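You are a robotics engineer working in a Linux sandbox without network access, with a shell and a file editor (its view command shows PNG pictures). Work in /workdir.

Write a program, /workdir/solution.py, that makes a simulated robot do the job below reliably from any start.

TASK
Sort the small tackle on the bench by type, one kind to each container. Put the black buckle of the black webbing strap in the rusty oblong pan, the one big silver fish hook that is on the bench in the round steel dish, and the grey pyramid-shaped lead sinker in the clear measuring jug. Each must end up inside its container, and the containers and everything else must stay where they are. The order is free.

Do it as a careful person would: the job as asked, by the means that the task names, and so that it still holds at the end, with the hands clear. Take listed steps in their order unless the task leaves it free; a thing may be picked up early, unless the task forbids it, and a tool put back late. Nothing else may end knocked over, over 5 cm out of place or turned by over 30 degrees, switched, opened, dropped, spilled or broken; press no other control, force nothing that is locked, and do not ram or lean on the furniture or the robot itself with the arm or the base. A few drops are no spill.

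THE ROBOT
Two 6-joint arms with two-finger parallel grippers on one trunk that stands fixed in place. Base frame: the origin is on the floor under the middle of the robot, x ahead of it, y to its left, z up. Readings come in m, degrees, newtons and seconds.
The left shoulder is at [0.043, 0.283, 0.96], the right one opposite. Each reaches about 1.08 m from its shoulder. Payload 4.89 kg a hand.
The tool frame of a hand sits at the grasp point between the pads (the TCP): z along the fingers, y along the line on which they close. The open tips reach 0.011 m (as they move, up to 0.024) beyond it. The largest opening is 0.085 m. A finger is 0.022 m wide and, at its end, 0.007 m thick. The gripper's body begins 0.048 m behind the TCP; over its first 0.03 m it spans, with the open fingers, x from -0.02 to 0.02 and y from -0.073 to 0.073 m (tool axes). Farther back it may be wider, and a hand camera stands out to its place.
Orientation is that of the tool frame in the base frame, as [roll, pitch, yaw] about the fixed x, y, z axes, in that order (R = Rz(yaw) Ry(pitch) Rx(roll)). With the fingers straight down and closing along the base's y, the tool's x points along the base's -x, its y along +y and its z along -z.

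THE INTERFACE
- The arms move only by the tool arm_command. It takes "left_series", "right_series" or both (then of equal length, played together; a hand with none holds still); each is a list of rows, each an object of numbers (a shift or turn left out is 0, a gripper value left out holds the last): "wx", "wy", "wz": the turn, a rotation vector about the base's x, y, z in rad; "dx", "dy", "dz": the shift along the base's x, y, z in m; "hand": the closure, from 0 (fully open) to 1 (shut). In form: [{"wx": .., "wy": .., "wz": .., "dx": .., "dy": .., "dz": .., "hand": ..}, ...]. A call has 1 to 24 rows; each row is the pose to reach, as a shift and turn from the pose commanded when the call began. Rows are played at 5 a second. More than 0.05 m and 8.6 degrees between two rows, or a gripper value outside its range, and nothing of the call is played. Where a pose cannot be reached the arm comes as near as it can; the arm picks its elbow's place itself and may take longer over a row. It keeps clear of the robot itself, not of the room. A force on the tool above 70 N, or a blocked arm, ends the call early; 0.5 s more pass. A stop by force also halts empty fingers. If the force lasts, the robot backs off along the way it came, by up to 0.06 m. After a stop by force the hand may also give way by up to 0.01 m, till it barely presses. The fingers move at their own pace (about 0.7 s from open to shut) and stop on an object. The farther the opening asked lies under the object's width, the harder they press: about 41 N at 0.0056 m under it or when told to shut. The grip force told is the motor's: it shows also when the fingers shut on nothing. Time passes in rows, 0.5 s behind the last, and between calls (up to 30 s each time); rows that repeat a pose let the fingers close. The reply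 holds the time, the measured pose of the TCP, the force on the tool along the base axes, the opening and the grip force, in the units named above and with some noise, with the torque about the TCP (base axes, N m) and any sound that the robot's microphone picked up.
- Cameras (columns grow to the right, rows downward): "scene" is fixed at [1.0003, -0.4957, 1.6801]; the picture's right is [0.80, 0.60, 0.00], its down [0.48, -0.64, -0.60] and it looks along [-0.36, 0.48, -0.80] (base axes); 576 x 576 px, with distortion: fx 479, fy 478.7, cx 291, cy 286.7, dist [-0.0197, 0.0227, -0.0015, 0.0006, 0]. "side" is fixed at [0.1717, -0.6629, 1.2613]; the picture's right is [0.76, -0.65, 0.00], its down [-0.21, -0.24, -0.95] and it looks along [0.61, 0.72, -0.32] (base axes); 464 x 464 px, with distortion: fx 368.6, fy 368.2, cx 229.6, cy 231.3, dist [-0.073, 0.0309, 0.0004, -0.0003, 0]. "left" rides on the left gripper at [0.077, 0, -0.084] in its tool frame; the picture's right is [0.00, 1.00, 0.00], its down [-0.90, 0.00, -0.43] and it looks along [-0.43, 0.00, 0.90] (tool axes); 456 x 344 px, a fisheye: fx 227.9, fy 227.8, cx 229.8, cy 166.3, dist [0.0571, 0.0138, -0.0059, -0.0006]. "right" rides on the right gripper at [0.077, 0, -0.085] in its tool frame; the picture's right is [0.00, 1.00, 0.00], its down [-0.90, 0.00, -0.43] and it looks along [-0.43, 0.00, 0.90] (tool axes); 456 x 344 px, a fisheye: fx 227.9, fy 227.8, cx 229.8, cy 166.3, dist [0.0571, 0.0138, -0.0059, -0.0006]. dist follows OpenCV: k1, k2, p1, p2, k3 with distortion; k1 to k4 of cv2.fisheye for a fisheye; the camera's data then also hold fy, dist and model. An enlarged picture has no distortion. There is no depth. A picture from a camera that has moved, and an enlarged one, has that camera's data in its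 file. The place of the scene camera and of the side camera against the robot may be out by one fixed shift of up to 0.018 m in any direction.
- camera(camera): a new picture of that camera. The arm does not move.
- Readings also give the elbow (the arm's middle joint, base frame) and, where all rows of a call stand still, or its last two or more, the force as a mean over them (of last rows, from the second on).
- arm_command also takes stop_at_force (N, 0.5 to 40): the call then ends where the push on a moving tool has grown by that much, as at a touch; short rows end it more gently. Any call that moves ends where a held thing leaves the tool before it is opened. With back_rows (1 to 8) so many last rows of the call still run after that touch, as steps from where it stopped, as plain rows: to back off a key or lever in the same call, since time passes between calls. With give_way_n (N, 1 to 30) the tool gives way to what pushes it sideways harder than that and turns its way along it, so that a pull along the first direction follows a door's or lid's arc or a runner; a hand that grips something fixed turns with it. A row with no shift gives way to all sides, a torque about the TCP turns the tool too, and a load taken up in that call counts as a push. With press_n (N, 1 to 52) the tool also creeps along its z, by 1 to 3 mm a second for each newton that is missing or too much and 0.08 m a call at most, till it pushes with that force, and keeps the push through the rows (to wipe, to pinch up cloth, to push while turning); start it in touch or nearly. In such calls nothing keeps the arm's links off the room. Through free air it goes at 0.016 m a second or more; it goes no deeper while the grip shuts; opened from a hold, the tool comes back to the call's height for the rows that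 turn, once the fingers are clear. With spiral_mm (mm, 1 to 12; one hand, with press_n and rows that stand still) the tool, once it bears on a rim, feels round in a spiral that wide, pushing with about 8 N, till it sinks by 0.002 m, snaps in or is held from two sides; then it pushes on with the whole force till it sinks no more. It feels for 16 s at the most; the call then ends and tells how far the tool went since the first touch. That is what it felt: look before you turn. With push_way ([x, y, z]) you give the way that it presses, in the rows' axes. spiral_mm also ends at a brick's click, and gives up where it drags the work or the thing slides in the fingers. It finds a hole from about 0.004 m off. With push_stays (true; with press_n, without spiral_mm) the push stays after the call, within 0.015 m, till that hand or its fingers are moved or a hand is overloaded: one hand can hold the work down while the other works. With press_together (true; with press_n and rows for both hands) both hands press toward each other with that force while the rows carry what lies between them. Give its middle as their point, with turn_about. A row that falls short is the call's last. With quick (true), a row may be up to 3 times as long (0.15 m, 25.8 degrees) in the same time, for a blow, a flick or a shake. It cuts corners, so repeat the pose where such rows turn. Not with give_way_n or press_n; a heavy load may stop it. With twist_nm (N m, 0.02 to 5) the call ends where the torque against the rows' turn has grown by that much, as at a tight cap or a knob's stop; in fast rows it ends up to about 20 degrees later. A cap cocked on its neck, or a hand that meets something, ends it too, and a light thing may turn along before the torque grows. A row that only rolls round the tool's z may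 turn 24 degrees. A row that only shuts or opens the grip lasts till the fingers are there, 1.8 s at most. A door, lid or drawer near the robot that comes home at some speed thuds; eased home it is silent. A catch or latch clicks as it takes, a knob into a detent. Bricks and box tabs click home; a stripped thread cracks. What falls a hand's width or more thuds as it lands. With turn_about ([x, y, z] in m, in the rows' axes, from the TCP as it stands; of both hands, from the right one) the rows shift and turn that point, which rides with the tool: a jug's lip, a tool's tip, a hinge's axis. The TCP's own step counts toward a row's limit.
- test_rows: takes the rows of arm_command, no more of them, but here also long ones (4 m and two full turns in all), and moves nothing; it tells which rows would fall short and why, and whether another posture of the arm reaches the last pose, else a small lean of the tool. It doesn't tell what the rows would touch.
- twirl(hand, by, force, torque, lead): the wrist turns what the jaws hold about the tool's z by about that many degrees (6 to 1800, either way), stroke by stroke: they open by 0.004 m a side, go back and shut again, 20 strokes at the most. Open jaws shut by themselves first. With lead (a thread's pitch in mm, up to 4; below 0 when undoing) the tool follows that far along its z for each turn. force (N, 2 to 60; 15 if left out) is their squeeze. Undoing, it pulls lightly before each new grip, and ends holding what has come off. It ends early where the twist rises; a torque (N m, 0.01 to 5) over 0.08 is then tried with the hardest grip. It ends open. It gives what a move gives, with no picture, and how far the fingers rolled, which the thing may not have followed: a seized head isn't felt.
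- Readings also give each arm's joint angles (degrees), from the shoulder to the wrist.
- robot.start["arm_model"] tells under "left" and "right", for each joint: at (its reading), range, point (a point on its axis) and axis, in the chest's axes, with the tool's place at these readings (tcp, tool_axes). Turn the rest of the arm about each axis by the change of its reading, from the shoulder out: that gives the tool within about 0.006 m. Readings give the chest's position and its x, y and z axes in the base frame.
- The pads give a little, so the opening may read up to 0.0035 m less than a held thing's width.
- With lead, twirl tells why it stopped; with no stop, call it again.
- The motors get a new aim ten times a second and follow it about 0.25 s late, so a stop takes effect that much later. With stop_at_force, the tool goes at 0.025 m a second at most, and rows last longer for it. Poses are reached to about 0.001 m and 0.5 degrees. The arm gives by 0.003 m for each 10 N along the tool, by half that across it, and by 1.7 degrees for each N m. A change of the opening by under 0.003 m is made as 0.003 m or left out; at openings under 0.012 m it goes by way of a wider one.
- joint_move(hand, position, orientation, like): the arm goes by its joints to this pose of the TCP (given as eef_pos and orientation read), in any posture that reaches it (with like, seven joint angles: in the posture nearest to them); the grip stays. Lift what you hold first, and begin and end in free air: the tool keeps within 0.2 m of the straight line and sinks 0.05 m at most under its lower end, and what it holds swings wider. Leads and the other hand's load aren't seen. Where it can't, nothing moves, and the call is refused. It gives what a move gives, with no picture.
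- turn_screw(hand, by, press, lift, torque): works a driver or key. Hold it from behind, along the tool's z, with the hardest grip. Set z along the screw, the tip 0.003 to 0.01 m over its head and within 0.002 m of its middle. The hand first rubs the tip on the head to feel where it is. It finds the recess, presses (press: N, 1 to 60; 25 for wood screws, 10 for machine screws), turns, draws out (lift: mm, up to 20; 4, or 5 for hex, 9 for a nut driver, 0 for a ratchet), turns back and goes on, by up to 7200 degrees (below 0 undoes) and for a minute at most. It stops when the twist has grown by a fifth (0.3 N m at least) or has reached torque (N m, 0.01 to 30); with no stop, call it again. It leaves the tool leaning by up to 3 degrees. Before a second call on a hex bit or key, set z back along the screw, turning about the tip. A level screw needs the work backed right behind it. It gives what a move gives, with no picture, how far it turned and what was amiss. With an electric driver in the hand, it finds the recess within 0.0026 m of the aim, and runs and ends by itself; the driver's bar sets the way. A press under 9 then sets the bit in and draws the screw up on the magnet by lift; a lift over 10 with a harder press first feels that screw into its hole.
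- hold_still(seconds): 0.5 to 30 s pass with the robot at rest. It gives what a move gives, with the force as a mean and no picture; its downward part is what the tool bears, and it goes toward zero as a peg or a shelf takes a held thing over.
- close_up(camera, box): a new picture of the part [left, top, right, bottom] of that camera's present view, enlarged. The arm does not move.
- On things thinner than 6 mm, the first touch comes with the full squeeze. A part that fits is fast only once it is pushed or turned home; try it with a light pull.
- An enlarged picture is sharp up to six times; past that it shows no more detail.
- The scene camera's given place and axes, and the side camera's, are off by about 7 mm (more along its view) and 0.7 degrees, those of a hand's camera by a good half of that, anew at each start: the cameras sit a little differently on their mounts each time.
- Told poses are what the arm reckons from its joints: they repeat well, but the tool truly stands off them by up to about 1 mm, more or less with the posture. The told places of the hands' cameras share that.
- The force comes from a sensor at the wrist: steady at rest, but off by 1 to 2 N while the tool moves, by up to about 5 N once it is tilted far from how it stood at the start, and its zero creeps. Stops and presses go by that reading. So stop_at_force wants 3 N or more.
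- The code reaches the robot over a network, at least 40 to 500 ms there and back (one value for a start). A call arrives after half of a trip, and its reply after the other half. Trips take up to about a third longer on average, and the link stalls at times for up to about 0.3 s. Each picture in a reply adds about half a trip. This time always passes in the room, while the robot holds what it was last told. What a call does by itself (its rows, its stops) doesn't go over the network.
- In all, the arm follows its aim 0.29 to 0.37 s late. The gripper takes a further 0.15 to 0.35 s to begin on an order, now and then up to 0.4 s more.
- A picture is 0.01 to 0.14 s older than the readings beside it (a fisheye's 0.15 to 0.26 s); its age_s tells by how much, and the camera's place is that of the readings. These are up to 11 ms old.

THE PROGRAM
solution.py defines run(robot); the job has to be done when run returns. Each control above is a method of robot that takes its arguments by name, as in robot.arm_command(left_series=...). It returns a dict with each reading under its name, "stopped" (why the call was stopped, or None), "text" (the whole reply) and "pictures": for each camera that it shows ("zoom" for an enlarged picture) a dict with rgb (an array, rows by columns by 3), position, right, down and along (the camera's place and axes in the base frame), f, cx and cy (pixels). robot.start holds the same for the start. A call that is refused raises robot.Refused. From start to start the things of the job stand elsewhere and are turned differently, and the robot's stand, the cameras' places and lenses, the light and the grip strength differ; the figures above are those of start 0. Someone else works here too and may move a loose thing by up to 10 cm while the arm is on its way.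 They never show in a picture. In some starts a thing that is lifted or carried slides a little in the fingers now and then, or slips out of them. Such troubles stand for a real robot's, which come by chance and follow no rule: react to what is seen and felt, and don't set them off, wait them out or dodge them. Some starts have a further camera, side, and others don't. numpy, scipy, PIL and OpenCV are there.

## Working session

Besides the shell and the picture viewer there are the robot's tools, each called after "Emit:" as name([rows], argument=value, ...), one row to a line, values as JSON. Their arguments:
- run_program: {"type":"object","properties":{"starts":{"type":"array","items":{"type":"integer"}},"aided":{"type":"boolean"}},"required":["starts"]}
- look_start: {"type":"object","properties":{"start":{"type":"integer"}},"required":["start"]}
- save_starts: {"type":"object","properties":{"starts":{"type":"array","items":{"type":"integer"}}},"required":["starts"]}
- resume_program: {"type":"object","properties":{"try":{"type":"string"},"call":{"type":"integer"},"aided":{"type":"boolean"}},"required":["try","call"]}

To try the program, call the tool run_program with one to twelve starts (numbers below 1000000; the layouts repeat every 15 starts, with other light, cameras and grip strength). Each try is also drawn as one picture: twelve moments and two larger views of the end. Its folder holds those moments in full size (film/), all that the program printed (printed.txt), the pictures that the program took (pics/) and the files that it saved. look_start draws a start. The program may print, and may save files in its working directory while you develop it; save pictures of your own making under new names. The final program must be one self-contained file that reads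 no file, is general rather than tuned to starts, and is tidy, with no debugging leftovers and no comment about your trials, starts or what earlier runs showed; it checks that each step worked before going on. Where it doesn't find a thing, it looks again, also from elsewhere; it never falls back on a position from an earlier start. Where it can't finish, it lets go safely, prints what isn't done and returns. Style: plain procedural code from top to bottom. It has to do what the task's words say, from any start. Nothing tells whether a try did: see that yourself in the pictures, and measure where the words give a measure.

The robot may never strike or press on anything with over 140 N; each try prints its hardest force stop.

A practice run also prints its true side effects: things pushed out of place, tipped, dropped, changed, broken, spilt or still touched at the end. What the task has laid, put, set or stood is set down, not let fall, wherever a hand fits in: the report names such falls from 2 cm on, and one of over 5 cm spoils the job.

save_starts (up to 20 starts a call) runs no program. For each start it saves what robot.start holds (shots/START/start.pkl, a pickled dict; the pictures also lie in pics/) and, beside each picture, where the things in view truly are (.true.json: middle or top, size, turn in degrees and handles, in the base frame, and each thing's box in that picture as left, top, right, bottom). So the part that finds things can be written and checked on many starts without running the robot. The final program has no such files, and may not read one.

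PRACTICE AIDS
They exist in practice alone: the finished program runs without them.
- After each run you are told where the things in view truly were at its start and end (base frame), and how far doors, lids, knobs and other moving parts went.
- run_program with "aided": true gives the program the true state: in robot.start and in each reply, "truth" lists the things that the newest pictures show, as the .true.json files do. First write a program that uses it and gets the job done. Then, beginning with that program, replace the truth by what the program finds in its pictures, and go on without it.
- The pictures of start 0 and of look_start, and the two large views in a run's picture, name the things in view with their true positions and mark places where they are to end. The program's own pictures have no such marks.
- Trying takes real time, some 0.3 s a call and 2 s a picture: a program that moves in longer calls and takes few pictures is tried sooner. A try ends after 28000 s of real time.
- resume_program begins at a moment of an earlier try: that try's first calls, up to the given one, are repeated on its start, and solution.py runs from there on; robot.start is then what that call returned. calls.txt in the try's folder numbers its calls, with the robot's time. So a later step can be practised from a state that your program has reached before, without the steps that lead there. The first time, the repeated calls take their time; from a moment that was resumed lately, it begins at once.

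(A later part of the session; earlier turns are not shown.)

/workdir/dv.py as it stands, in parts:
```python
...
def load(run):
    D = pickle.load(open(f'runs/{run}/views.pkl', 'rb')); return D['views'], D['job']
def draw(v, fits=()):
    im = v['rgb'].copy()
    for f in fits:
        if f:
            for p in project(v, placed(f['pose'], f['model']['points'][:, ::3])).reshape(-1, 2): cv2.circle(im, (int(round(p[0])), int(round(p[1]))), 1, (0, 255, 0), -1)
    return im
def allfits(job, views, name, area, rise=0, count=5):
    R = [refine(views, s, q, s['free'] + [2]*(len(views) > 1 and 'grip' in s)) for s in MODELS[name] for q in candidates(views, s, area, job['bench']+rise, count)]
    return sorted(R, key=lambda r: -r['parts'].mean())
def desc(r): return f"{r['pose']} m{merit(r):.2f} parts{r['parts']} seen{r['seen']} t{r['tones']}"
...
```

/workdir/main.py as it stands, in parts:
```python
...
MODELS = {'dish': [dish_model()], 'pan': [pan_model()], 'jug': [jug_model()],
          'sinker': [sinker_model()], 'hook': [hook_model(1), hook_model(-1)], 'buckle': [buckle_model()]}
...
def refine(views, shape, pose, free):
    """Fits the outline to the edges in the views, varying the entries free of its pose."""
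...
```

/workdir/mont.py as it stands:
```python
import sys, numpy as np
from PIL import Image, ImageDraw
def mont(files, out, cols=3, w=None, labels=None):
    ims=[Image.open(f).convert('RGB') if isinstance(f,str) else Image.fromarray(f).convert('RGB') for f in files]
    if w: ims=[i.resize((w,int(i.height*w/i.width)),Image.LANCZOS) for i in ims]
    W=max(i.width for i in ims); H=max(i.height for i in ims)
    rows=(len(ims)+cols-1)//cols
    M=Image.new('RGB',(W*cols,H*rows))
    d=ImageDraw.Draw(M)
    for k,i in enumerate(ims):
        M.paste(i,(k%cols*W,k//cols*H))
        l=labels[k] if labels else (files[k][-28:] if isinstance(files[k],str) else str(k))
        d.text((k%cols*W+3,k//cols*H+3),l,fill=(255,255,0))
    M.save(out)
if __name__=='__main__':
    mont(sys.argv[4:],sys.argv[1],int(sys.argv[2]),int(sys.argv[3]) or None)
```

```bash
cd /workdir && sed -n 640,960p main.py; cat build.py devtail.py
```

```text
    spot, views = middle_of(job['found'][name])[:2], []
    if name not in CONTAINERS and find(job, [look_at(job, spot, 0.29, 0, NEAR)], name, around(spot, 0.05)):
        return True
    for aside, yaw in ((0, 0), (0.1 * unit(1.3), 0.8), (0.1 * unit(3.1), 0), (0.1 * unit(-1.3), -0.8)):
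        views.append(look_at(job, spot + aside / (3 if name in CONTAINERS else 1), 0.42, yaw, WIDE))
        if find(job, views[-1:], name, around(spot, 0.14)):
            return True
    return lumps and find_lump(job, views, name)


def locate(job, name):
    """Looks for the thing near its last place, then all over the bench. True where it has been seen from above."""
    if look_again(job, name):
        return True
    views = [adjusted(job, view) for hand in ARM_BASE for view in sweep(job, hand)]
    job['surveys'] += 1
    known = dict(job['found'])
    if (find(job, views, name, WORK_AREA) or find_lump(job, views, name)) and look_again(job, name):
        return True
    job['found'] = known
    return False


# Handling

def holding(job, hand):
    return gap_of(job, hand) > 0.0004 and job['now'][hand + '_gripper_force'] > 5


def choose_grasp(job, hand, fit):
    """The plainest way to take the thing that keeps clear of its neighbours and hasn't been in vain before."""
    shape, near = fit['model'], standing_near(job, fit['pose'])
    best, least = None, np.inf
    for (rank, (x, y, across, width)), askew, flip, tilt, aside in product(
            enumerate(shape['grips']), (0, -20, 20), (0, 180), shape['tilts'], (0, -0.006, 0.006)):
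        cost = rank + (abs(askew) + abs(tilt)) / 25 + flip / 600 + 100 * abs(aside)
        spot, width = placed(fit['pose'], (x / 1000, y / 1000, 0)), width / 1000 * fit['pose'][4]
        yaw = wrapped(wrapped(fit['pose'][3] + np.radians(across + askew), np.pi) + np.radians(flip), 2 * np.pi)
        if cost >= least or max(abs(yaw), abs(yaw - heading(hand, spot))) > 2.8:
            continue
        turn = pointing_down(hand, spot + 0.025 * UP, yaw) @ Rotation.from_euler('y', tilt, degrees=True).as_matrix()
        opening = min(width + shape['slack'] + 0.012 + abs(askew) / 2000, FULL_GAP)
        tcp = spot + turn @ (aside, 0, -fingertips(opening) - 0.011 * np.tan(np.radians(abs(tilt))))
        in_vain = sum(np.linalg.norm(tcp - old['tcp']) < 0.008 and np.linalg.norm(turn - old['turn']) < 0.25
                      for old in job['in vain'])
        cost += 300 * crowding(near, tcp, turn, opening) + 3 * in_vain
        if cost < least:
            best, least = {'tcp': tcp, 'turn': turn, 'width': width, 'opening': opening}, cost
    return best


def take(job, hand, grasp, shape):
    """Feels for the surface with open fingers, shuts them and eases the grip. True where they hold the thing."""
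    tcp, turn, width, opening = (grasp[key] for key in ('tcp', 'turn', 'width', 'opening'))
    along = turn[:, 2]
    above = tcp - along * (tcp[2] - job['bench'] - 0.19) / along[2]
    set_gap(job, hand, opening)
    if (travel(job, hand, above, pointing_down(hand, above, yaw_of(turn))) and move(job, hand, tcp - 0.13 * along, turn)
            and move(job, hand, tcp - 0.016 * along, turn, 0.005, stop_at_force=4)):
        advance(job, hand, 0.032, 0.002, stop_at_force=4)
    if not job['now']['stopped'] or np.linalg.norm(pose_of(job, hand)[0] - tcp) > 0.017:
        return False
    advance(job, hand, fingertips(opening) - fingertips(width) - shape['spare'], 0.02)
    set_gap(job, hand, width - shape['slack'] - 0.001)
    if not (holding(job, hand) and abs(gap_of(job, hand) - width) < shape['slack']):
        return False
    if gap_of(job, hand) > 0.015:
        set_gap(job, hand, gap_of(job, hand) - shape['slack'] / 4)
    return holding(job, hand)


def pick(job, hand, thing):
    """Looks at the thing once more and grips it. Gives where the load's middle is in the tool's frame, or None."""
    fit = job['found'][thing]
    if 'lump' in fit:
        seen = look_again(job, thing)
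    else:
        travel(job, hand, *view_pose(hand, middle_of(fit), 0.28, wrapped(fit['pose'][3], np.pi)))
        seen = find(job, [look(job, hand, NEAR)], thing, around(middle_of(fit), 0.04))
    if not seen:
        return None
    fit = job['found'][thing]
    grasp = choose_grasp(job, hand, fit)
    if not take(job, hand, grasp, fit['model']):
        job['in vain'].append(grasp)
        set_gap(job, hand, grasp['opening'] - 0.01)
        return None
    tcp, turn = pose_of(job, hand)
    return np.zeros(3) if 'lump' in fit else (middle_of(fit) - tcp) @ turn


def table_points(hands):
    """A grid over the part of the work area that all these hands reach with ease."""
    grid = np.mgrid[WORK_AREA[0]:WORK_AREA[2]:0.02, WORK_AREA[1]:WORK_AREA[3]:0.02].reshape(2, -1).T
    return grid[np.all([reach(hand, grid) < UPRIGHT_REACH - 0.05 for hand in hands], axis=0)]


def route(job, hand, start, end, goal):
    """The point to pass between start and end that keeps a load most over bare wood."""
    points = obstacles(job, but=goal)
    berths = ((cKDTree(points[:, :2]), 0.06), (cKDTree(points[points[:, 2] > job['bench'] + 0.02, :2]), 0.11))
    passes = np.r_[[(start + end) / 2], table_points([hand])]
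    cost = 0.02 * (np.arange(len(passes)) > 0)
    for point, (tree, berth) in product((start, end), berths):
        free = tree.query(np.linspace(point, passes, 20), distance_upper_bound=berth)[0]
        cost += np.linalg.norm(passes - point, axis=1) * (0.5 + 4 * np.clip(1 - free / berth, 0, 1).mean(0))
    return passes[cost.argmin()]


def clear_height(job, hand, spot, yaw, span):
    """The lowest height at which the hand and its load pass over the spot."""
    near = standing_near(job, spot)
    for z in job['bench'] + np.arange(CARRY_HEIGHT, TRAVEL_HEIGHT, 0.005):
        tcp = np.r_[spot[:2], z]
        if crowding(near, tcp - 0.004 * UP, pointing_down(hand, tcp, yaw), gap_of(job, hand) + 0.02, span + 0.01) <= 0:
            break
    return z


def carry(job, hand, spot, yaw, span, goal=None):
    """Carries the load to the spot, as low as the things on the way allow. True where it is still held there."""
    tcp, turn = pose_of(job, hand)
    start = tcp - 0.03 * turn[:, 2]
    corners = [start[:2], route(job, hand, start[:2], spot[:2], goal), spot[:2]]
    way = [point for a, b in zip(corners, corners[1:])
           for point in np.linspace(a, b, 1 + int(np.linalg.norm(b - a) / 0.034), endpoint=False)] + corners[2:]
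    yaws = np.linspace(yaw_of(turn), yaw, len(way))
    heights = maximum_filter1d([clear_height(job, hand, point, angle, span) for point, angle in zip(way, yaws)], 3)
    if goal:
        outline = outline_of(job['found'][goal])
        near = cKDTree(outline[:, :2]).query(way)[0] < 0.15
        heights[near] = np.maximum(heights[near], outline[:, 2].max() + OVER_RIM)
    points = [*np.c_[way, heights], np.r_[spot[:2], max(spot[2], job['bench'] + CARRY_HEIGHT)]]
    poses = [(point, pointing_down(hand, point, angle)) for point, angle in zip(points, [*yaws, yaw])]
    return follow(job, hand, [(start, turn)] + poses, 0.035) and holding(job, hand)


def lower(job, hand, spot, surface, yaw):
    """Lowers the load until it bears on something. True where that was near the surface expected."""
    move_over(job, hand, spot, surface + 0.005, yaw, 0.0035, stop_at_force=3)
    return pose_of(job, hand)[0][2] < surface + 0.042


def set_down(job, hand, span):
    """Lays the load on the barest patch of the bench that both hands reach."""
    spots = table_points(ARM_BASE)
    spot = np.r_[spots[cKDTree(obstacles(job)[:, :2]).query(spots)[0].argmax()], job['bench']]
    if carry(job, hand, spot, 0, span):
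        lower(job, hand, spot, job['bench'], 0)


def let_go(job, hand):
    set_gap(job, hand, gap_of(job, hand) + 0.01)
    if pose_of(job, hand)[0][2] < job['bench'] + 0.14:
        advance(job, hand, -0.07, 0.02)


def release_pose(job, hand, container, load):
    """Where the TCP lets go in the container, and the yaw at which the gripper has most room there."""
    fit = job['found'][container]
    start, facing = pose_of(job, hand)
    near, spot = standing_near(job, fit['pose']), fit['pose'][:3] + fit['model']['release'] * UP
    if container == 'pan':
        # At the pan's far end the buckle draws most of its strap in after it.
        spot[:2] += 0.04 * unit(fit['pose'][3]) * np.sign(unit(fit['pose'][3]) @ (spot - start)[:2])
    options = []
    for yaw in np.radians(np.arange(-95, 96, 5)):
        turn = pointing_down(hand, spot, yaw)
        tcp = spot if container == 'jug' else spot - (turn @ load) * (1, 1, 0)
        cost = crowding(near, tcp, turn, gap_of(job, hand) + 0.03) + 0.002 * abs(yaw - yaw_of(facing))
        options.append((cost, tcp, yaw))
    return min(options, key=lambda option: option[0])[1:]


def enter_jug(job, hand, load, span):
    """Makes sure from above that the jug is there, and dips the load into it as deep as the hand fits."""
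    for _ in range(3):
        tcp, yaw = release_pose(job, hand, 'jug', load)
        above = outline_of(job['found']['jug'])[:, 2].max() + OVER_RIM
        if not carry(job, hand, np.r_[tcp[:2], above], yaw, span, 'jug'):
            return False
        if still_there(job, look(job, hand, WIDE), 'jug'):
            tcp[:2] = job['found']['jug']['pose'][:2]
            return (move_over(job, hand, tcp, above - 0.005, yaw)
                    and move_over(job, hand, tcp, tcp[2], yaw, 0.004, stop_at_force=3))
        if not (move(job, hand, *view_pose(hand, tcp * (1, 1, 0) + job['bench'] * UP, 0.42, yaw), 0.035)
                and find(job, [look(job, hand, WIDE)], 'jug', around(tcp, 0.14))):
            return False
    return False


def place(job, hand, thing, container, load, span):
    """Carries the load into the container. False where it is lost on the way or the container can't be entered."""
    if container == 'jug':
        return enter_jug(job, hand, load, span)
    tcp, yaw = release_pose(job, hand, container, load)
    if 'lump' in job['found'][thing]:
        # The buckle may hang anywhere below the grip, so the whole strap is lifted over the rim.
        there = (carry(job, hand, tcp + STRAP_LIFT * UP, yaw, span, container)
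                 and move_over(job, hand, tcp, job['bench'] + 0.1, yaw, 0.02))
    else:
        there = carry(job, hand, tcp, yaw, span, container)
    return there and lower(job, hand, tcp, job['bench'] + job['found'][container]['model']['floor'], yaw)


def transfer(job, thing, container):
    """Takes the thing into its container, or to where the other hand can take over."""
    goal, spot = job['found'][container], middle_of(job['found'][thing])
    hand = min(ARM_BASE, key=lambda hand: max(reach(hand, goal['pose']), reach(hand, spot) + 0.04)
               + max(reach(hand, spot), UPRIGHT_REACH) * 100)
    load = pick(job, hand, thing)
    if load is not None:
        span = radius_of(MODELS[thing][0])
        in_reach = hand == nearer_hand(goal['pose']) or reach(hand, goal['pose']) < goal['model']['reach']
        job['put in'][thing] = in_reach and place(job, hand, thing, container, load, span)
        if not job['put in'][thing] and holding(job, hand):
            set_down(job, hand, span)
        fit, (tcp, turn) = job['found'][thing], pose_of(job, hand)
        fit['pose'][:2] += (tcp + turn @ load - middle_of(fit))[:2]
    let_go(job, hand)


def is_in(job, thing, container):
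    return thing in job['found'] and lies_in(job, middle_of(job['found'][thing]), container)


def put_away(job, thing, container):
    """Brings the thing into its container, and says how that ended."""
    misses = retakes = 0
    for _ in range(ATTEMPTS):
        if not locate(job, container) and not locate(job, container):
            return f'Not done: the {container} for the {thing} is not found.'
        put_in = job['put in'].get(thing) and is_in(job, thing, container)
        seen = look_again(job, thing, lumps=False) if put_in else locate(job, thing)
        if is_in(job, thing, container):
            if not seen:
                return f'The {thing} left the hand in the {container}, but is not made out there.'
            # A buckle that got away at the pan's rim has left its strap outside, and is drawn further in.
            if put_in or container != 'pan' or retakes == 3:
                return f'The {thing} lies in the {container}.'
            retakes += 1
        if seen:
            transfer(job, thing, container)
        else:
            misses += 1
            if misses == 2:
                return f'Not done: the {thing} is not found.'
    return f'Not done: the {thing} could not be brought into the {container}.'


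def run(robot):
    job = {'robot': robot, 'now': robot.start, 'bench': ROUGH_BENCH_HEIGHT, 'warmth': {}, 'found': {}, 'surveys': 0,
           'in vain': [], 'put in': {}}
    outcome = {thing: f'Not done: the {thing} is not in the {container}.' for thing, container in JOBS}
    try:
        if first_survey(job) or first_survey(job):
            for thing, container in 2 * JOBS:
                outcome[thing] = put_away(job, thing, container)
    except robot.Refused as refusal:
        print('The robot refused a command:', refusal)
    for hand in ARM_BASE:
        if holding(job, hand):
            set_down(job, hand, 0.05)
            let_go(job, hand)
        park(job, hand)
    print('\n'.join(outcome.values()))
import sys
s = open('main.py').read()
if len(sys.argv) > 1: s += open('devtail.py').read().replace('__DROPS__', sys.argv[1])
open('solution.py', 'w').write(s)
compile(s, 'solution.py', 'exec')


# ---- development wrapper ----
import pickle, time, traceback
DEV = {'log': [], 'views': [], 'brief': []}
DROPS = __DROPS__
def _log(*a):
    DEV['log'].append(' '.join(str(x) for x in a)); open('log.txt', 'w').write('\n'.join(DEV['log']))
def _wrap(name, after=None, before=None):
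    f = globals()[name]
    def g(*a, **k):
        if before: before(*a, **k)
        r = f(*a, **k)
        if after: after(r, *a, **k)
        return r
    globals()[name] = g
def _state(job, hand):
    n = job['now']
    return f"{hand} t={n['clock']} p={np.round(np.array(n[hand+'_eef_pos'])-job['bench']*UP,4)} o={n[hand+'_orientation']} F={n[hand+'_ft_force']} gap={n[hand+'_finger_gap']} gf={n[hand+'_gripper_force']} stop={n['stopped']}"
def _snap(r, job, hand, box):
    r['truth'] = DEV.get('truth'); r['id'] = len(DEV['views']); DEV['views'].append(r); _log('  picture', r['id'])
def _adj(r, job, view): DEV['views'][view['id']] = r
def _find(r, job, views, name, area, *a):
    f = job['found'].get(name)
    _log('FIND', name, [v['id'] for v in views], np.round(area, 2), r and (f"{np.round(f['pose']-np.r_[0, 0, job['bench'], 0, 0, 0], 4)} m{merit(f):.2f} {np.round(f['parts'], 2)} {np.round(f['tones'], 2)}"))
    if not r: DEV['brief'].append('no-' + name[0])
_wrap('still_there', lambda r, job, view, name: _find(r, job, [view], name, [0]))
_wrap('choose_grasp', lambda r, job, hand, fit: _log('GRASP', np.round(r['tcp'], 3), np.round(Rotation.from_matrix(r['turn']).as_euler('xyz', degrees=True)), round(r['width'], 3)))
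def _step(name):
    def after(r, job, *a):
        _log(name.upper(), [x for x in a if isinstance(x, str)], r if isinstance(r, (bool, np.bool_, str, type(None))) else 'ok')
        if name in ('pick',) and (r is None or r is False or r is np.False_): DEV['brief'].append('miss')
    return after
def _moved(r, job, hand, poses, *a, **k):
    target = poses[-1][0]
    if len(poses) > 2: _log('   way', np.round([p[0][2] - job['bench'] for p in poses], 3))
    _log('   move', _state(job, hand), 'off=%.1f' % (1000*np.linalg.norm(pose_of(job, hand)[0]-target)), k or '')
    if 'left the tool' in str(job['now']['stopped']): DEV['brief'].append('SLIP')
_wrap('snapshot', _snap); _wrap('adjusted', _adj); _wrap('find', _find); _wrap('follow', _moved)
_wrap('set_gap', lambda r, job, hand, gap: _log('   grip', _state(job, hand)))
for _n in ('pick', 'place', 'set_down', 'put_away', 'lower', 'first_survey'): _wrap(_n, _step(_n))
_wrap('first_survey', lambda r, job: (DEV.update(job=job), _log('bench', job['bench'], job['warmth'])))
_wrap('find_lump', lambda r, job, views, name: r and (_log('LUMP', name, [v['id'] for v in views], np.round(job['found'][name]['pose'][:2], 3), np.round(job['found'][name]['model']['grips'])[:, :3].tolist()), DEV['brief'].append('lump')))
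class _Proxy:
    def __init__(s, robot): s.r = robot; s.start = robot.start; s.Refused = robot.Refused; s.close_up = s._close
    def _close(s, **k):
        r = s.r.close_up(**k); DEV['truth'] = r.get('truth'); return r
    def arm_command(s, **k):
        key = [x for x in k if x.endswith('_series')][0]
        if DEV.get('drop') and len(k[key]) > 7:
            (lo, hi), thing, gap = DEV.pop('drop'); rows = k[key]
            n = len(rows) - int(np.random.default_rng(len(DEV['log']) + int(gap * 1e5)).integers(lo, hi + 1))
            n = max(n, 1)
            rows = rows[:n + 4]; rows[n]['hand'] = 1 - (gap + 0.008) / FULL_GAP
            r = s.r.arm_command(**{key: rows}); _log('DROPPED', thing, n, len(k[key])); DEV['brief'].append('DROP-' + thing)
            return dict(r, stopped='dropped')
        return s.r.arm_command(**k)
def _before_place(job, hand, thing, *a):
    if DROPS.get(thing): DEV['drop'] = (DROPS[thing].pop(0), thing, gap_of(job, hand))
_wrap('place', lambda *a: DEV.pop('drop', None), _before_place)
_run = run
def run(robot):
    np.set_printoptions(suppress=True, linewidth=250)
    t = time.process_time()
    try: _run(_Proxy(robot))
    except Exception: print(traceback.format_exc()[-900:]); _log(traceback.format_exc())
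    job = DEV.get('job', {})
    pickle.dump({'views': DEV['views'], 'job': {k: v for k, v in job.items() if k not in ('robot', 'now')}}, open('views.pkl', 'wb'))
    from itertools import groupby
    print(' '.join(k + (f'*{n}' if n > 1 else '') for k, n in ((k, len(list(g))) for k, g in groupby(DEV['brief'])))[:500], 'cpu %.0f' % (time.process_time() - t))
```

```bash
cd /workdir && ls runs | tail -8; grep -v '^   \(move\|grip\|way\)' runs/013_start34/log.txt | grep -v picture | cut -c1-200 | sed -n 1,140p
```

```text
012_start32
012_start33
012_start34
012_start35
013_start32
013_start33
013_start34
013_start35
FIND dish [3, 4, 5, 6, 10, 11, 12, 13] [ 0.36 -0.5   1.04  0.64] [0.9325 0.1792 0.     0.     1.0304 1.    ] m0.78 [0.87 0.89 0.77] [ 0.6  -0.45]
FIND pan [3, 4, 5, 6, 10, 11, 12, 13] [ 0.36 -0.5   1.04  0.64] [ 0.5671 -0.2184  0.      1.7881  0.9607  1.0211] m0.55 [0.63 0.65 0.52 0.75] [-0.9  -0.12]
FIND jug [3, 4, 5, 6, 10, 11, 12, 13] [ 0.36 -0.5   1.04  0.64] [ 0.7675 -0.368   0.      2.7971  1.0004  1.    ] m0.59 [0.74 0.71 0.56] [ 0.09 -0.2 ]
FIND sinker [3, 4, 5, 6, 10, 11, 12, 13] [ 0.36 -0.5   1.04  0.64] [0.5121 0.0842 0.     5.3168 1.0933 1.    ] m0.69 [0.78 0.78 0.69] [ 0.22 -0.51]
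FIND hook [3, 4, 5, 6, 10, 11, 12, 13] [ 0.36 -0.5   1.04  0.64] [0.7187 0.4092 0.     2.5688 1.0039 1.    ] m0.63 [0.86 0.82 0.82 0.82 0.83 0.57] [ 0.34 -0.32]
FIND buckle [3, 4, 5, 6, 10, 11, 12, 13] [ 0.36 -0.5   1.04  0.64] [ 0.6249 -0.022   0.      3.6323  1.      1.    ] m0.62 [0.79 0.73 0.58 0.77 0.76 0.72] [-0.78 -0.48]
FIRST_SURVEY [] True
bench 0.797417992079763 {'left': np.float32(0.41109896), 'right': np.float32(0.541131)}
FIND jug [14] [ 0.63 -0.51  0.91 -0.23] [ 0.7679 -0.3683  0.      2.8003  0.9985  1.    ] m0.74 [0.74 0.74 0.77] [ 0.2  -0.21]
FIND sinker [15] [0.47 0.02 0.57 0.12] [0.5126 0.0839 0.     5.3164 1.1073 1.    ] m0.70 [0.75 0.78 0.71] [ 0.11 -0.5 ]
FIND sinker [16] [0.48 0.03 0.56 0.11] [0.5121 0.0845 0.     5.3168 1.102  1.    ] m0.68 [0.75 0.77 0.69] [-0.06 -0.52]
GRASP [0.514 0.082 0.82 ] [180.   0. 125.] 0.021
PICK ['right', 'sinker'] ok
FIND jug [17] [0] False
FIND jug [18] [ 0.63 -0.51  0.91 -0.23] [ 0.7675 -0.3681  0.      2.7991  0.9997  1.    ] m0.74 [0.74 0.76 0.76] [ 0.21 -0.22]
FIND jug [19] [0] False
FIND jug [20] [ 0.63 -0.51  0.91 -0.23] [ 0.7674 -0.3683  0.      2.7945  1.0004  1.    ] m0.73 [0.73 0.76 0.77] [ 0.21 -0.22]
FIND jug [21] [0] False
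FIND jug [22] [ 0.63 -0.51  0.91 -0.23] [ 0.7679 -0.3681  0.      2.7987  1.0007  1.    ] m0.74 [0.74 0.76 0.76] [ 0.21 -0.22]
PLACE ['right', 'sinker', 'jug'] False
SET_DOWN ['right'] None
FIND jug [23] [ 0.63 -0.51  0.91 -0.23] [ 0.7678 -0.3685  0.      2.8003  0.9987  1.    ] m0.74 [0.74 0.75 0.77] [ 0.21 -0.22]
FIND sinker [24] [0.64 0.1  0.74 0.2 ] False
FIND sinker [25] [0.55 0.01 0.83 0.29] [0.6841 0.0647 0.     0.1734 1.1205 1.    ] m0.76 [0.78 0.79 0.82] [ 0.14 -0.5 ]
FIND sinker [26] [0.66 0.03 0.74 0.11] [0.684  0.065  0.     0.1803 1.1119 1.    ] m0.74 [0.8  0.79 0.75] [ 0.29 -0.53]
GRASP [0.687 0.065 0.82 ] [-180.    0. -170.] 0.021
PICK ['right', 'sinker'] ok
PLACE ['right', 'sinker', 'jug'] False
FIND jug [27] [ 0.63 -0.51  0.91 -0.23] [ 0.7678 -0.368   0.      2.8014  1.0005  1.    ] m0.74 [0.74 0.74 0.77] [ 0.21 -0.22]
FIND sinker [28] [ 0.65 -0.05  0.75  0.05] [0.6899 0.0523 0.06   0.1175 0.9361 1.    ] m0.72 [0.82 0.8  0.71] [ 0.41 -0.5 ]
FIND sinker [29] [0.66 0.01 0.74 0.09] [0.6871 0.0647 0.     0.1077 1.1113 1.    ] m0.72 [0.8  0.78 0.74] [ 0.32 -0.53]
GRASP [0.69  0.065 0.82 ] [-180.    0. -174.] 0.021
PICK ['right', 'sinker'] ok
PLACE ['right', 'sinker', 'jug'] False
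FIND jug [30] [ 0.63 -0.51  0.91 -0.23] [ 0.768  -0.3681  0.      2.8006  0.9985  1.    ] m0.74 [0.74 0.74 0.77] [ 0.2  -0.21]
FIND sinker [31] [ 0.66 -0.05  0.76  0.05] [0.6869 0.054  0.06   0.0092 0.9391 1.    ] m0.73 [0.82 0.78 0.72] [ 0.42 -0.5 ]
FIND sinker [32] [0.66 0.01 0.74 0.09] [ 0.6829  0.068   0.     -0.0048  1.115   1.    ] m0.74 [0.81 0.78 0.76] [ 0.32 -0.52]
GRASP [0.686 0.068 0.82 ] [180.   0. 180.] 0.021
PICK ['right', 'sinker'] ok
FIND jug [33] [0] [ 0.7674 -0.3686  0.      2.8006  0.9985  1.    ] m0.55 [0.62 0.72 0.53] [ 0.07 -0.19]
PLACE ['right', 'sinker', 'jug'] True
FIND jug [34] [ 0.63 -0.51  0.91 -0.23] [ 0.7605 -0.3664  0.      2.8483  0.9987  1.    ] m0.74 [0.74 0.75 0.79] [ 0.21 -0.24]
FIND sinker [35] [ 0.73 -0.42  0.83 -0.32] [ 0.7513 -0.3859  0.      0.7267  1.1145  1.    ] m0.58 [0.77 0.7  0.58] [ 0.5  -0.52]
PUT_AWAY ['sinker', 'jug'] The sinker lies in the jug.
FIND dish [36] [0.79 0.04 1.07 0.32] [0.9335 0.1795 0.     0.     1.026  1.    ] m0.80 [0.85 0.86 0.79] [ 0.62 -0.44]
FIND hook [37] [0.65 0.37 0.75 0.47] [0.7198 0.4108 0.     2.6108 1.     1.    ] m0.66 [0.82 0.82 0.78 0.77 0.83 0.62] [ 0.26 -0.31]
FIND hook [38] [0.66 0.38 0.74 0.46] [0.7194 0.4102 0.     2.5939 0.9996 1.    ] m0.67 [0.86 0.8  0.82 0.81 0.81 0.63] [ 0.66 -0.38]
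GRASP [0.716 0.412 0.819] [180.   0. 149.] 0.03
PICK ['left', 'hook'] ok
LOWER ['left'] True
PLACE ['left', 'hook', 'dish'] True
FIND dish [39] [0.79 0.04 1.07 0.32] [0.9333 0.1794 0.     0.     1.0263 1.    ] m0.79 [0.85 0.86 0.77] [ 0.6  -0.44]
FIND hook [40] [0.89 0.13 0.99 0.23] [0.9568 0.1679 0.     2.6571 1.02   1.    ] m0.44 [0.76 0.77 0.71 0.72 0.78 0.36] [ 0.14 -0.44]
PUT_AWAY ['hook', 'dish'] The hook lies in the dish.
FIND pan [41] [ 0.43 -0.36  0.71 -0.08] [ 0.5529 -0.2261  0.      1.7844  0.9185  0.9396] m0.45 [0.54 0.54 0.62 0.47] [-0.56 -0.19]
FIND buckle [42] [ 0.57 -0.07  0.67  0.03] [ 0.6246 -0.0214  0.      3.6264  1.      1.    ] m0.64 [0.79 0.76 0.61 0.74 0.76 0.69] [-0.71 -0.49]
FIND buckle [43] [ 0.58 -0.06  0.66  0.02] [ 0.6247 -0.0214  0.      3.6229  1.      1.    ] m0.67 [0.79 0.77 0.65 0.74 0.76 0.69] [-0.72 -0.49]
GRASP [ 0.625 -0.021  0.819] [-180.    0. -152.] 0.025
PICK ['right', 'buckle'] ok
DROPPED buckle 2 15
PLACE ['right', 'buckle', 'pan'] False
FIND pan [44] [ 0.41 -0.37  0.69 -0.09] [ 0.552  -0.2263  0.      1.7818  0.9174  0.9329] m0.45 [0.53 0.5  0.62 0.48] [-0.53 -0.18]
FIND buckle [45] [ 0.6  -0.14  0.7  -0.04] False
FIND buckle [46] [ 0.51 -0.23  0.79  0.05] [ 0.6283 -0.0126  0.      3.6324  1.      1.    ] m0.64 [0.67 0.74 0.61 0.79 0.82 0.72] [-0.62 -0.49]
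FIND buckle [47] [ 0.59 -0.05  0.67  0.03] [ 0.6287 -0.0129  0.      3.6267  1.      1.    ] m0.66 [0.76 0.75 0.64 0.74 0.75 0.68] [-0.71 -0.49]
GRASP [ 0.629 -0.013  0.819] [-180.    0. -152.] 0.025
PICK ['right', 'buckle'] ok
DROPPED buckle 3 15
PLACE ['right', 'buckle', 'pan'] False
FIND pan [48] [ 0.41 -0.37  0.69 -0.09] [ 0.5521 -0.2263  0.      1.7837  0.9181  0.9325] m0.45 [0.54 0.5  0.62 0.48] [-0.53 -0.17]
FIND buckle [49] [ 0.6  -0.16  0.7  -0.06] False
FIND buckle [50] [ 0.51 -0.25  0.79  0.03] [ 0.6328 -0.01    0.      3.5833  1.      1.    ] m0.64 [0.73 0.77 0.61 0.8  0.82 0.73] [-0.65 -0.48]
FIND buckle [51] [ 0.59 -0.05  0.67  0.03] [ 0.6331 -0.0107  0.      3.5835  1.      1.    ] m0.65 [0.74 0.75 0.63 0.73 0.76 0.71] [-0.67 -0.49]
GRASP [ 0.633 -0.011  0.819] [-180.    0. -155.] 0.025
PICK ['right', 'buckle'] ok
DROPPED buckle 6 15
PLACE ['right', 'buckle', 'pan'] False
FIND pan [52] [ 0.41 -0.37  0.69 -0.09] [ 0.552  -0.2261  0.      1.7852  0.9165  0.9354] m0.45 [0.52 0.51 0.62 0.48] [-0.53 -0.19]
FIND buckle [53] [ 0.55 -0.25  0.65 -0.15] False
FIND buckle [54] [ 0.46 -0.34  0.74 -0.06] [ 0.6474 -0.1206  0.      3.1641  1.      1.    ] m0.33 [0.61 0.62 0.23 0.76 0.8  0.81] [-1.03 -0.46]
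FIND buckle [55] [ 0.61 -0.16  0.69 -0.08] [ 0.6468 -0.1221  0.      3.16    1.      1.    ] m0.60 [0.72 0.67 0.58 0.61 0.69 0.73] [-1.1  -0.46]
GRASP [ 0.647 -0.122  0.819] [-180.    0. -179.] 0.025
PICK ['right', 'buckle'] None
FIND pan [56] [ 0.41 -0.37  0.69 -0.09] [ 0.5521 -0.2262  0.      1.7847  0.9178  0.9332] m0.45 [0.53 0.51 0.62 0.48] [-0.54 -0.17]
FIND buckle [57] [ 0.6  -0.17  0.7  -0.07] False
FIND buckle [58] [ 0.51 -0.26  0.79  0.02] False
FIND buckle [59] [ 0.51 -0.26  0.79  0.02] False
FIND buckle [60] [ 0.51 -0.26  0.79  0.02] False
FIND buckle [61] [ 0.51 -0.26  0.79  0.02] [ 0.6401 -0.1162  0.      0.0157  1.      1.    ] m0.31 [0.69 0.72 0.44 0.5  0.48 0.24] [-1.42 -0.44]
FIND buckle [62] [ 0.6  -0.16  0.68 -0.08] False
PICK ['right', 'buckle'] None
FIND pan [63] [ 0.41 -0.37  0.69 -0.09] [ 0.5519 -0.2261  0.      1.7833  0.9172  0.9355] m0.46 [0.53 0.5  0.62 0.49] [-0.57 -0.17]
FIND buckle [64] [ 0.59 -0.17  0.69 -0.07] False
FIND buckle [65] [ 0.5  -0.26  0.78  0.02] False
FIND buckle [66] [ 0.5  -0.26  0.78  0.02] False
FIND buckle [67] [ 0.5  -0.26  0.78  0.02] False
FIND buckle [68] [ 0.5  -0.26  0.78  0.02] [ 0.6404 -0.1166  0.      3.1525  1.      1.    ] m0.37 [0.69 0.7  0.33 0.51 0.38 0.49] [-1.41 -0.45]
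FIND buckle [69] [ 0.6  -0.16  0.68 -0.08] False
PICK ['right', 'buckle'] None
FIND pan [70] [ 0.41 -0.37  0.69 -0.09] [ 0.5523 -0.2264  0.      1.7853  0.9174  0.933 ] m0.45 [0.54 0.51 0.62 0.48] [-0.55 -0.19]
FIND buckle [71] [ 0.59 -0.17  0.69 -0.07] False
FIND buckle [72] [ 0.5  -0.26  0.78  0.02] False
FIND buckle [73] [ 0.5  -0.26  0.78  0.02] False
FIND buckle [74] [ 0.5  -0.26  0.78  0.02] False
FIND buckle [75] [ 0.5  -0.26  0.78  0.02] [ 0.6412 -0.1168  0.      3.1535  1.      1.    ] m0.35 [0.7  0.67 0.3  0.44 0.41 0.44] [-1.3  -0.45]
FIND buckle [76] [ 0.6  -0.16  0.68 -0.08] False
PICK ['right', 'buckle'] None
FIND pan [77] [ 0.41 -0.37  0.69 -0.09] [ 0.5521 -0.2261  0.      1.7837  0.9173  0.9337] m0.45 [0.53 0.52 0.62 0.48] [-0.55 -0.17]
FIND buckle [78] [ 0.59 -0.17  0.69 -0.07] False
FIND buckle [79] [ 0.5  -0.26  0.78  0.02] False
FIND buckle [80] [ 0.5  -0.26  0.78  0.02] False
FIND buckle [81] [ 0.5  -0.26  0.78  0.02] False
FIND buckle [82] [ 0.5  -0.26  0.78  0.02] [ 0.6405 -0.1168  0.      0.013   1.      1.    ] m0.35 [0.68 0.7  0.44 0.5  0.45 0.3 ] [-1.47 -0.45]
FIND buckle [83] [ 0.6  -0.16  0.68 -0.08] False
PICK ['right', 'buckle'] None
FIND pan [84] [ 0.41 -0.37  0.69 -0.09] [ 0.5518 -0.2267  0.      1.7884  0.9163  0.932 ] m0.45 [0.54 0.51 0.62 0.48] [-0.52 -0.18]
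FIND buckle [85] [ 0.59 -0.17  0.69 -0.07] [ 0.642  -0.1163  0.      3.1094  1.      1.    ] m0.25 [0.37 0.66 0.29 0.32 0.22 0.25] [-1.31 -0.45]
FIND buckle [86] [ 0.6  -0.16  0.68 -0.08] False
PICK ['right', 'buckle'] None
FIND pan [87] [ 0.41 -0.37  0.69 -0.09] [ 0.5519 -0.2264  0.      1.7839  0.9174  0.9294] m0.45 [0.53 0.52 0.62 0.48] [-0.54 -0.18]
FIND buckle [88] [ 0.59 -0.17  0.69 -0.07] False
FIND buckle [89] [ 0.5  -0.26  0.78  0.02] False
FIND buckle [90] [ 0.5  -0.26  0.78  0.02] False
FIND buckle [91] [ 0.5  -0.26  0.78  0.02] False
FIND buckle [92] [ 0.5  -0.26  0.78  0.02] [ 0.6406 -0.1164  0.      3.1466  1.      1.    ] m0.28 [0.69 0.68 0.21 0.53 0.38 0.44] [-1.44 -0.46]
FIND buckle [93] [ 0.6  -0.16  0.68 -0.08] False
PICK ['right', 'buckle'] None
FIND pan [94] [ 0.41 -0.37  0.69 -0.09] [ 0.5522 -0.2262  0.      1.7838  0.9183  0.9334] m0.45 [0.54 0.5  0.62 0.48] [-0.55 -0.18]
FIND buckle [95] [ 0.59 -0.17  0.69 -0.07] False
FIND buckle [96] [ 0.5  -0.26  0.78  0.02] False
FIND buckle [97] [ 0.5  -0.26  0.78  0.02] False
FIND buckle [98] [ 0.5  -0.26  0.78  0.02] False
FIND buckle [99] [ 0.5  -0.26  0.78  0.02] [ 0.6408 -0.1167  0.      3.1462  1.      1.    ] m0.28 [0.68 0.68 0.21 0.55 0.39 0.44] [-1.42 -0.47]
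FIND buckle [100] [ 0.6  -0.16  0.68 -0.08] False
PICK ['right', 'buckle'] None
FIND pan [101] [ 0.41 -0.37  0.69 -0.09] [ 0.5518 -0.2264  0.      1.785   0.9166  0.9317] m0.45 [0.53 0.51 0.62 0.48] [-0.54 -0.16]
FIND buckle [102] [ 0.59 -0.17  0.69 -0.07] False
FIND buckle [103] [ 0.5  -0.26  0.78  0.02] False
FIND buckle [104] [ 0.5  -0.26  0.78  0.02] False
FIND buckle [105] [ 0.5  -0.26  0.78  0.02] False
```

```bash
cd /workdir && cat dv.py; ls -la runs/013_start34 runs/013_start35; python dv.py 3 500 013_start34 17 33 41 55 57 61
```

```text
import pickle, sys, numpy as np, cv2
from main import *
from mont import mont
np.set_printoptions(suppress=True, linewidth=220, precision=3)
def load(run):
    D = pickle.load(open(f'runs/{run}/views.pkl', 'rb')); return D['views'], D['job']
def draw(v, fits=()):
    im = v['rgb'].copy()
    for f in fits:
        if f:
            for p in project(v, placed(f['pose'], f['model']['points'][:, ::3])).reshape(-1, 2): cv2.circle(im, (int(round(p[0])), int(round(p[1]))), 1, (0, 255, 0), -1)
    return im
def allfits(job, views, name, area, rise=0, count=5):
    R = [refine(views, s, q, s['free'] + [2]*(len(views) > 1 and 'grip' in s)) for s in MODELS[name] for q in candidates(views, s, area, job['bench']+rise, count)]
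    return sorted(R, key=lambda r: -r['parts'].mean())
def desc(r): return f"{r['pose']} m{merit(r):.2f} parts{r['parts']} seen{r['seen']} t{r['tones']}"
if __name__ == '__main__':
    ims, lab = [], []
    for a in sys.argv[3:]:
        if '_' in a: V, job = load(a); run = a
        else: ims.append(V[int(a)]['rgb']); lab.append(run + ' ' + a)
    mont(ims, 'tmp/a.png', int(sys.argv[1]), int(sys.argv[2]), lab)
runs/013_start34:
total 139720
drwxr-xr-x  4 agent agent      4096 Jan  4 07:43 .
drwxr-xr-x 48 agent agent      4096 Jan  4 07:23 ..
-rw-r--r--  1 agent agent     15362 Jan  1  1970 calls.txt
drwxr-xr-x  2 agent agent      4096 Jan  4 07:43 film
-rw-r--r--  1 agent agent   1296863 Jan  1  1970 film.png
-rw-r--r--  1 agent agent     82837 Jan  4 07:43 log.txt
drwxr-xr-x  2 agent agent     20480 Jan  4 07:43 pics
-rw-r--r--  1 agent agent       490 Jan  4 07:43 printed.txt
-rw-r--r--  1 agent agent     47382 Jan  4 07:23 solution.py
-rw-r--r--  1 agent agent 141586155 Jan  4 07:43 views.pkl

runs/013_start35:
total 100484
drwxr-xr-x  4 agent agent      4096 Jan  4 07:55 .
drwxr-xr-x 48 agent agent      4096 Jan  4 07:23 ..
-rw-r--r--  1 agent agent     16423 Jan  1  1970 calls.txt
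drwxr-xr-x  2 agent agent      4096 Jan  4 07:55 film
-rw-r--r--  1 agent agent   1310546 Jan  1  1970 film.png
-rw-r--r--  1 agent agent     93137 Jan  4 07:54 log.txt
drwxr-xr-x  2 agent agent     12288 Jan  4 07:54 pics
-rw-r--r--  1 agent agent       295 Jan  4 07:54 printed.txt
-rw-r--r--  1 agent agent     47382 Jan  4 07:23 solution.py
-rw-r--r--  1 agent agent 101390600 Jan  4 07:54 views.pkl
```

View /workdir/tmp/a.png

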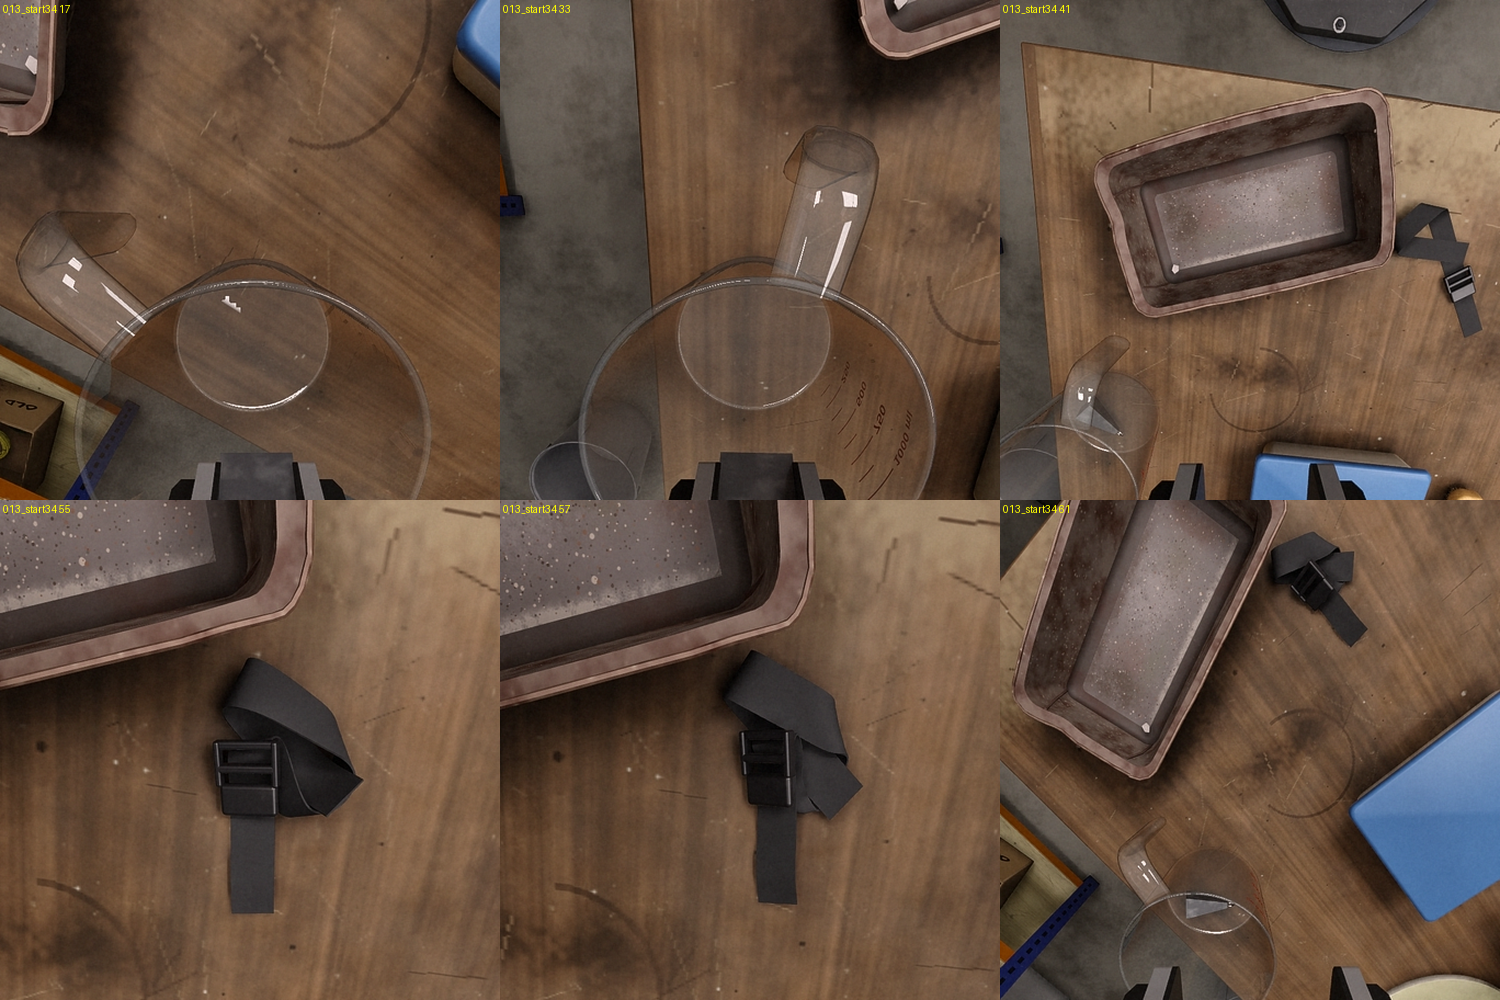

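```bash
cd /workdir && cat > t_n.py <<'E'
from dv import *
V, job = load('013_start34')
print([ (t['name'] if 'name' in t else t) for t in (V[41]['truth'] or [])][:3])
for t in V[41]['truth']: print(t)
jug = dict(job['found']['jug']); jug['pose'] = np.r_[0.7679,-0.3683,job['bench'],2.8003,0.9985,1]
ims=[]
for i in (17,19,21,33):
    r = refine([V[i]], jug['model'], jug['pose'], [0,1]); print(i, desc(r)); 
    if i in (17,33): ims.append(draw(V[i],[r]))
R = allfits(job,[V[41]],'pan',(0.43,-0.36,0.71,-0.08),count=8)
for r in R: print(desc(r))
ims.append(draw(V[41],[max(R,key=merit)]))
r = refine([V[41]], MODELS['pan'][0], np.r_[0.5671,-0.2184,job['bench'],1.7881,0.9607,1.0211], [0,1,3,4,5]); print(desc(r)); ims.append(draw(V[41],[r]))
mont(ims,'tmp/a.png',2,700,['']*4)
E
python t_n.py; sed -n '/FIND buckle \[55\]/,/PICK/p' runs/013_start34/log.txt | cut -c1-260
```

```text
['strap buckle', 'rusty loaf pan', 'big fishing hook']
{'name': 'strap buckle', 'centre': [0.625, -0.022, 0.802], 'size': [0.027, 0.025, 0.005], 'yaw': -152.0, 'tilt': 0, 'foot_top_z': [0.799, 0.804]}
{'name': 'rusty loaf pan', 'centre': [0.564, -0.219, 0.825], 'size': [0.221, 0.114, 0.056], 'yaw': -78.0, 'tilt': 0, 'foot_top_z': [0.797, 0.853]}
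{'name': 'big fishing hook', 'centre': [0.935, 0.18, 0.814], 'size': [0.075, 0.036, 0.006], 'yaw': 150.0, 'tilt': 0, 'foot_top_z': [0.811, 0.817]}
{'name': 'steel parts dish', 'centre': [0.933, 0.179, 0.819], 'size': [0.15, 0.147, 0.044], 'yaw': 107.0, 'tilt': 0, 'foot_top_z': [0.797, 0.841]}
{'name': 'small lead pyramid sinker', 'centre': [0.765, -0.374, 0.811], 'size': [0.022, 0.054, 0.026], 'yaw': 131.0, 'tilt': 4, 'foot_top_z': [0.796, 0.826]}
{'name': 'measuring jug', 'centre': [0.746, -0.363, 0.87], 'size': [0.173, 0.12, 0.145], 'yaw': 163.0, 'tilt': 0, 'foot_top_z': [0.797, 0.942], 'handles': [[0.669, -0.34, 0.877]]}
{'name': 'white plastic chip', 'centre': [0.61, -0.288, 0.802], 'size': [0.008, 0.008, 0.003], 'yaw': -67.0, 'tilt': 0, 'foot_top_z': [0.801, 0.804]}
{'name': 'blue tub lid', 'centre': [0.857, -0.132, 0.854], 'size': [0.178, 0.138, 0.01], 'yaw': -97.0, 'tilt': 0, 'foot_top_z': [0.849, 0.859]}
{'name': 'black webbing strap', 'centre': [0.601, -0.044, 0.801], 'corners': [[0.677, -0.005, 0.798], [0.668, 0.011, 0.798], [0.556, -0.07, 0.803], [0.577, -0.093, 0.804]], 'top_z': 0.815, 'own_corners': [[0.677, -0.005, 0.798], [0.668, 0.011, 0.798], [0.606, -0.022, 0.799], [0.588, -0.02, 0.799]], 'lies_open': 0.89}
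{'name': 'white rinse tub', 'centre': [0.857, -0.132, 0.827], 'size': [0.17, 0.13, 0.06], 'yaw': -97.0, 'tilt': 0, 'foot_top_z': [0.797, 0.857]}
{'name': 'degreaser bottle trigger', 'centre': [1.013, -0.138, 1.022], 'handles': [[1.007, -0.135, 1.017]], 'moves': 'turns', 'axis': [-0.45, -0.89, 0.0], 'pivot': [1.017, -0.14, 1.045], 'now': -0.0, 'shut_open': [0.0, 20.0]}
17 [ 0.767 -0.367  0.797  2.8    0.999  1.   ] m0.37 parts[0.318 0.663 0.563] seen[0.33 0.75 1.  ] t[ 0.047 -0.182]
19 [ 0.767 -0.367  0.797  2.8    0.999  1.   ] m0.36 parts[0.314 0.658 0.563] seen[0.312 0.73  1.   ] t[ 0.047 -0.186]
21 [ 0.768 -0.368  0.797  2.8    0.999  1.   ] m0.37 parts[0.32  0.648 0.586] seen[0.314 0.75  1.   ] t[ 0.048 -0.183]
33 [ 0.767 -0.369  0.797  2.8    0.999  1.   ] m0.55 parts[0.62  0.721 0.527] seen[0.604 0.458 1.   ] t[ 0.067 -0.191]
[ 0.58  -0.231  0.797  1.783  0.839  0.995] m0.00 parts[0.633 0.59  0.546 0.615] seen[1. 1. 1. 1.] t[-0.221 -0.218]
[ 0.567 -0.219  0.797  1.784  0.963  1.028] m0.40 parts[0.642 0.607 0.349 0.719] seen[1. 1. 1. 1.] t[-0.877 -0.06 ]
[ 0.567 -0.219  0.797  1.785  0.962  1.026] m0.40 parts[0.641 0.609 0.351 0.714] seen[1. 1. 1. 1.] t[-0.877 -0.058]
[ 0.567 -0.219  0.797  1.785  0.963  1.025] m0.40 parts[0.637 0.608 0.351 0.717] seen[1. 1. 1. 1.] t[-0.879 -0.059]
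[ 0.567 -0.219  0.797  1.785  0.963  1.025] m0.40 parts[0.637 0.608 0.352 0.717] seen[1. 1. 1. 1.] t[-0.883 -0.058]
[ 0.553 -0.226  0.797  1.783  0.918  0.942] m0.45 parts[0.529 0.538 0.616 0.472] seen[1. 1. 1. 1.] t[-0.572 -0.187]
[ 0.559 -0.183  0.797  1.783  1.002  0.985] m0.27 parts[0.461 0.396 0.232 0.402] seen[1. 1. 1. 1.] t[-0.469 -0.184]
[ 0.543 -0.143  0.797  1.516  0.967  1.012] m0.00 parts[0.298 0.219 0.271 0.386] seen[0.917 0.875 0.958 0.979] t[ 0.282 -0.192]
[ 0.567 -0.219  0.797  1.784  0.962  1.028] m0.40 parts[0.641 0.608 0.352 0.715] seen[1. 1. 1. 1.] t[-0.913 -0.071]
FIND buckle [55] [ 0.61 -0.16  0.69 -0.08] [ 0.6468 -0.1221  0.      3.16    1.      1.    ] m0.60 [0.72 0.67 0.58 0.61 0.69 0.73] [-1.1  -0.46]
GRASP [ 0.647 -0.122  0.819] [-180.    0. -179.] 0.025
   grip right t=518.4 p=[ 0.7173 -0.1185  0.1948] o=[179.8, 0.4, -178.6] F=[-0.4, 0.4, 0.9] gap=0.046 gf=0.0 stop=None
   move right t=520.1 p=[ 0.6472 -0.1226  0.1905] o=[-179.9, -0.2, -178.6] F=[0.0, 0.5, 1.0] gap=0.046 gf=0.0 stop=None off=0.8 
   move right t=521.5 p=[ 0.6465 -0.1219  0.1518] o=[-179.9, -0.2, -179.2] F=[-0.1, 0.6, 1.5] gap=0.046 gf=0.1 stop=None off=0.4 
   move right t=528.2 p=[ 0.6469 -0.1217  0.0384] o=[-179.9, -0.2, -179.1] F=[-0.2, 0.4, 1.2] gap=0.046 gf=0.1 stop=None off=0.5 {'stop_at_force': 4}
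   move right t=531.2 p=[ 0.647  -0.1219  0.0234] o=[179.8, 0.3, -178.6] F=[0.0, 0.5, 2.1] gap=0.046 gf=0.0 stop=stopped in row 11 (right hand): the force on the tool changed by as much as was asked; the commanded pose now lies on the row's line, as far along 
   move right t=532.6 p=[ 0.6467 -0.1218  0.0244] o=[179.8, 0.4, -178.6] F=[0.0, 0.4, 0.9] gap=0.046 gf=0.2 stop=None off=0.4 
   grip right t=534.2 p=[ 0.6471 -0.1214  0.0255] o=[179.7, 0.4, -178.6] F=[-0.5, 1.1, 3.6] gap=0.0164 gf=0.9 stop=None
   grip right t=535.7 p=[ 0.6467 -0.1225  0.0245] o=[-179.9, 0.2, -178.6] F=[-0.3, -0.1, 3.4] gap=0.0356 gf=0.1 stop=None
PICK ['right', 'buckle'] None
```

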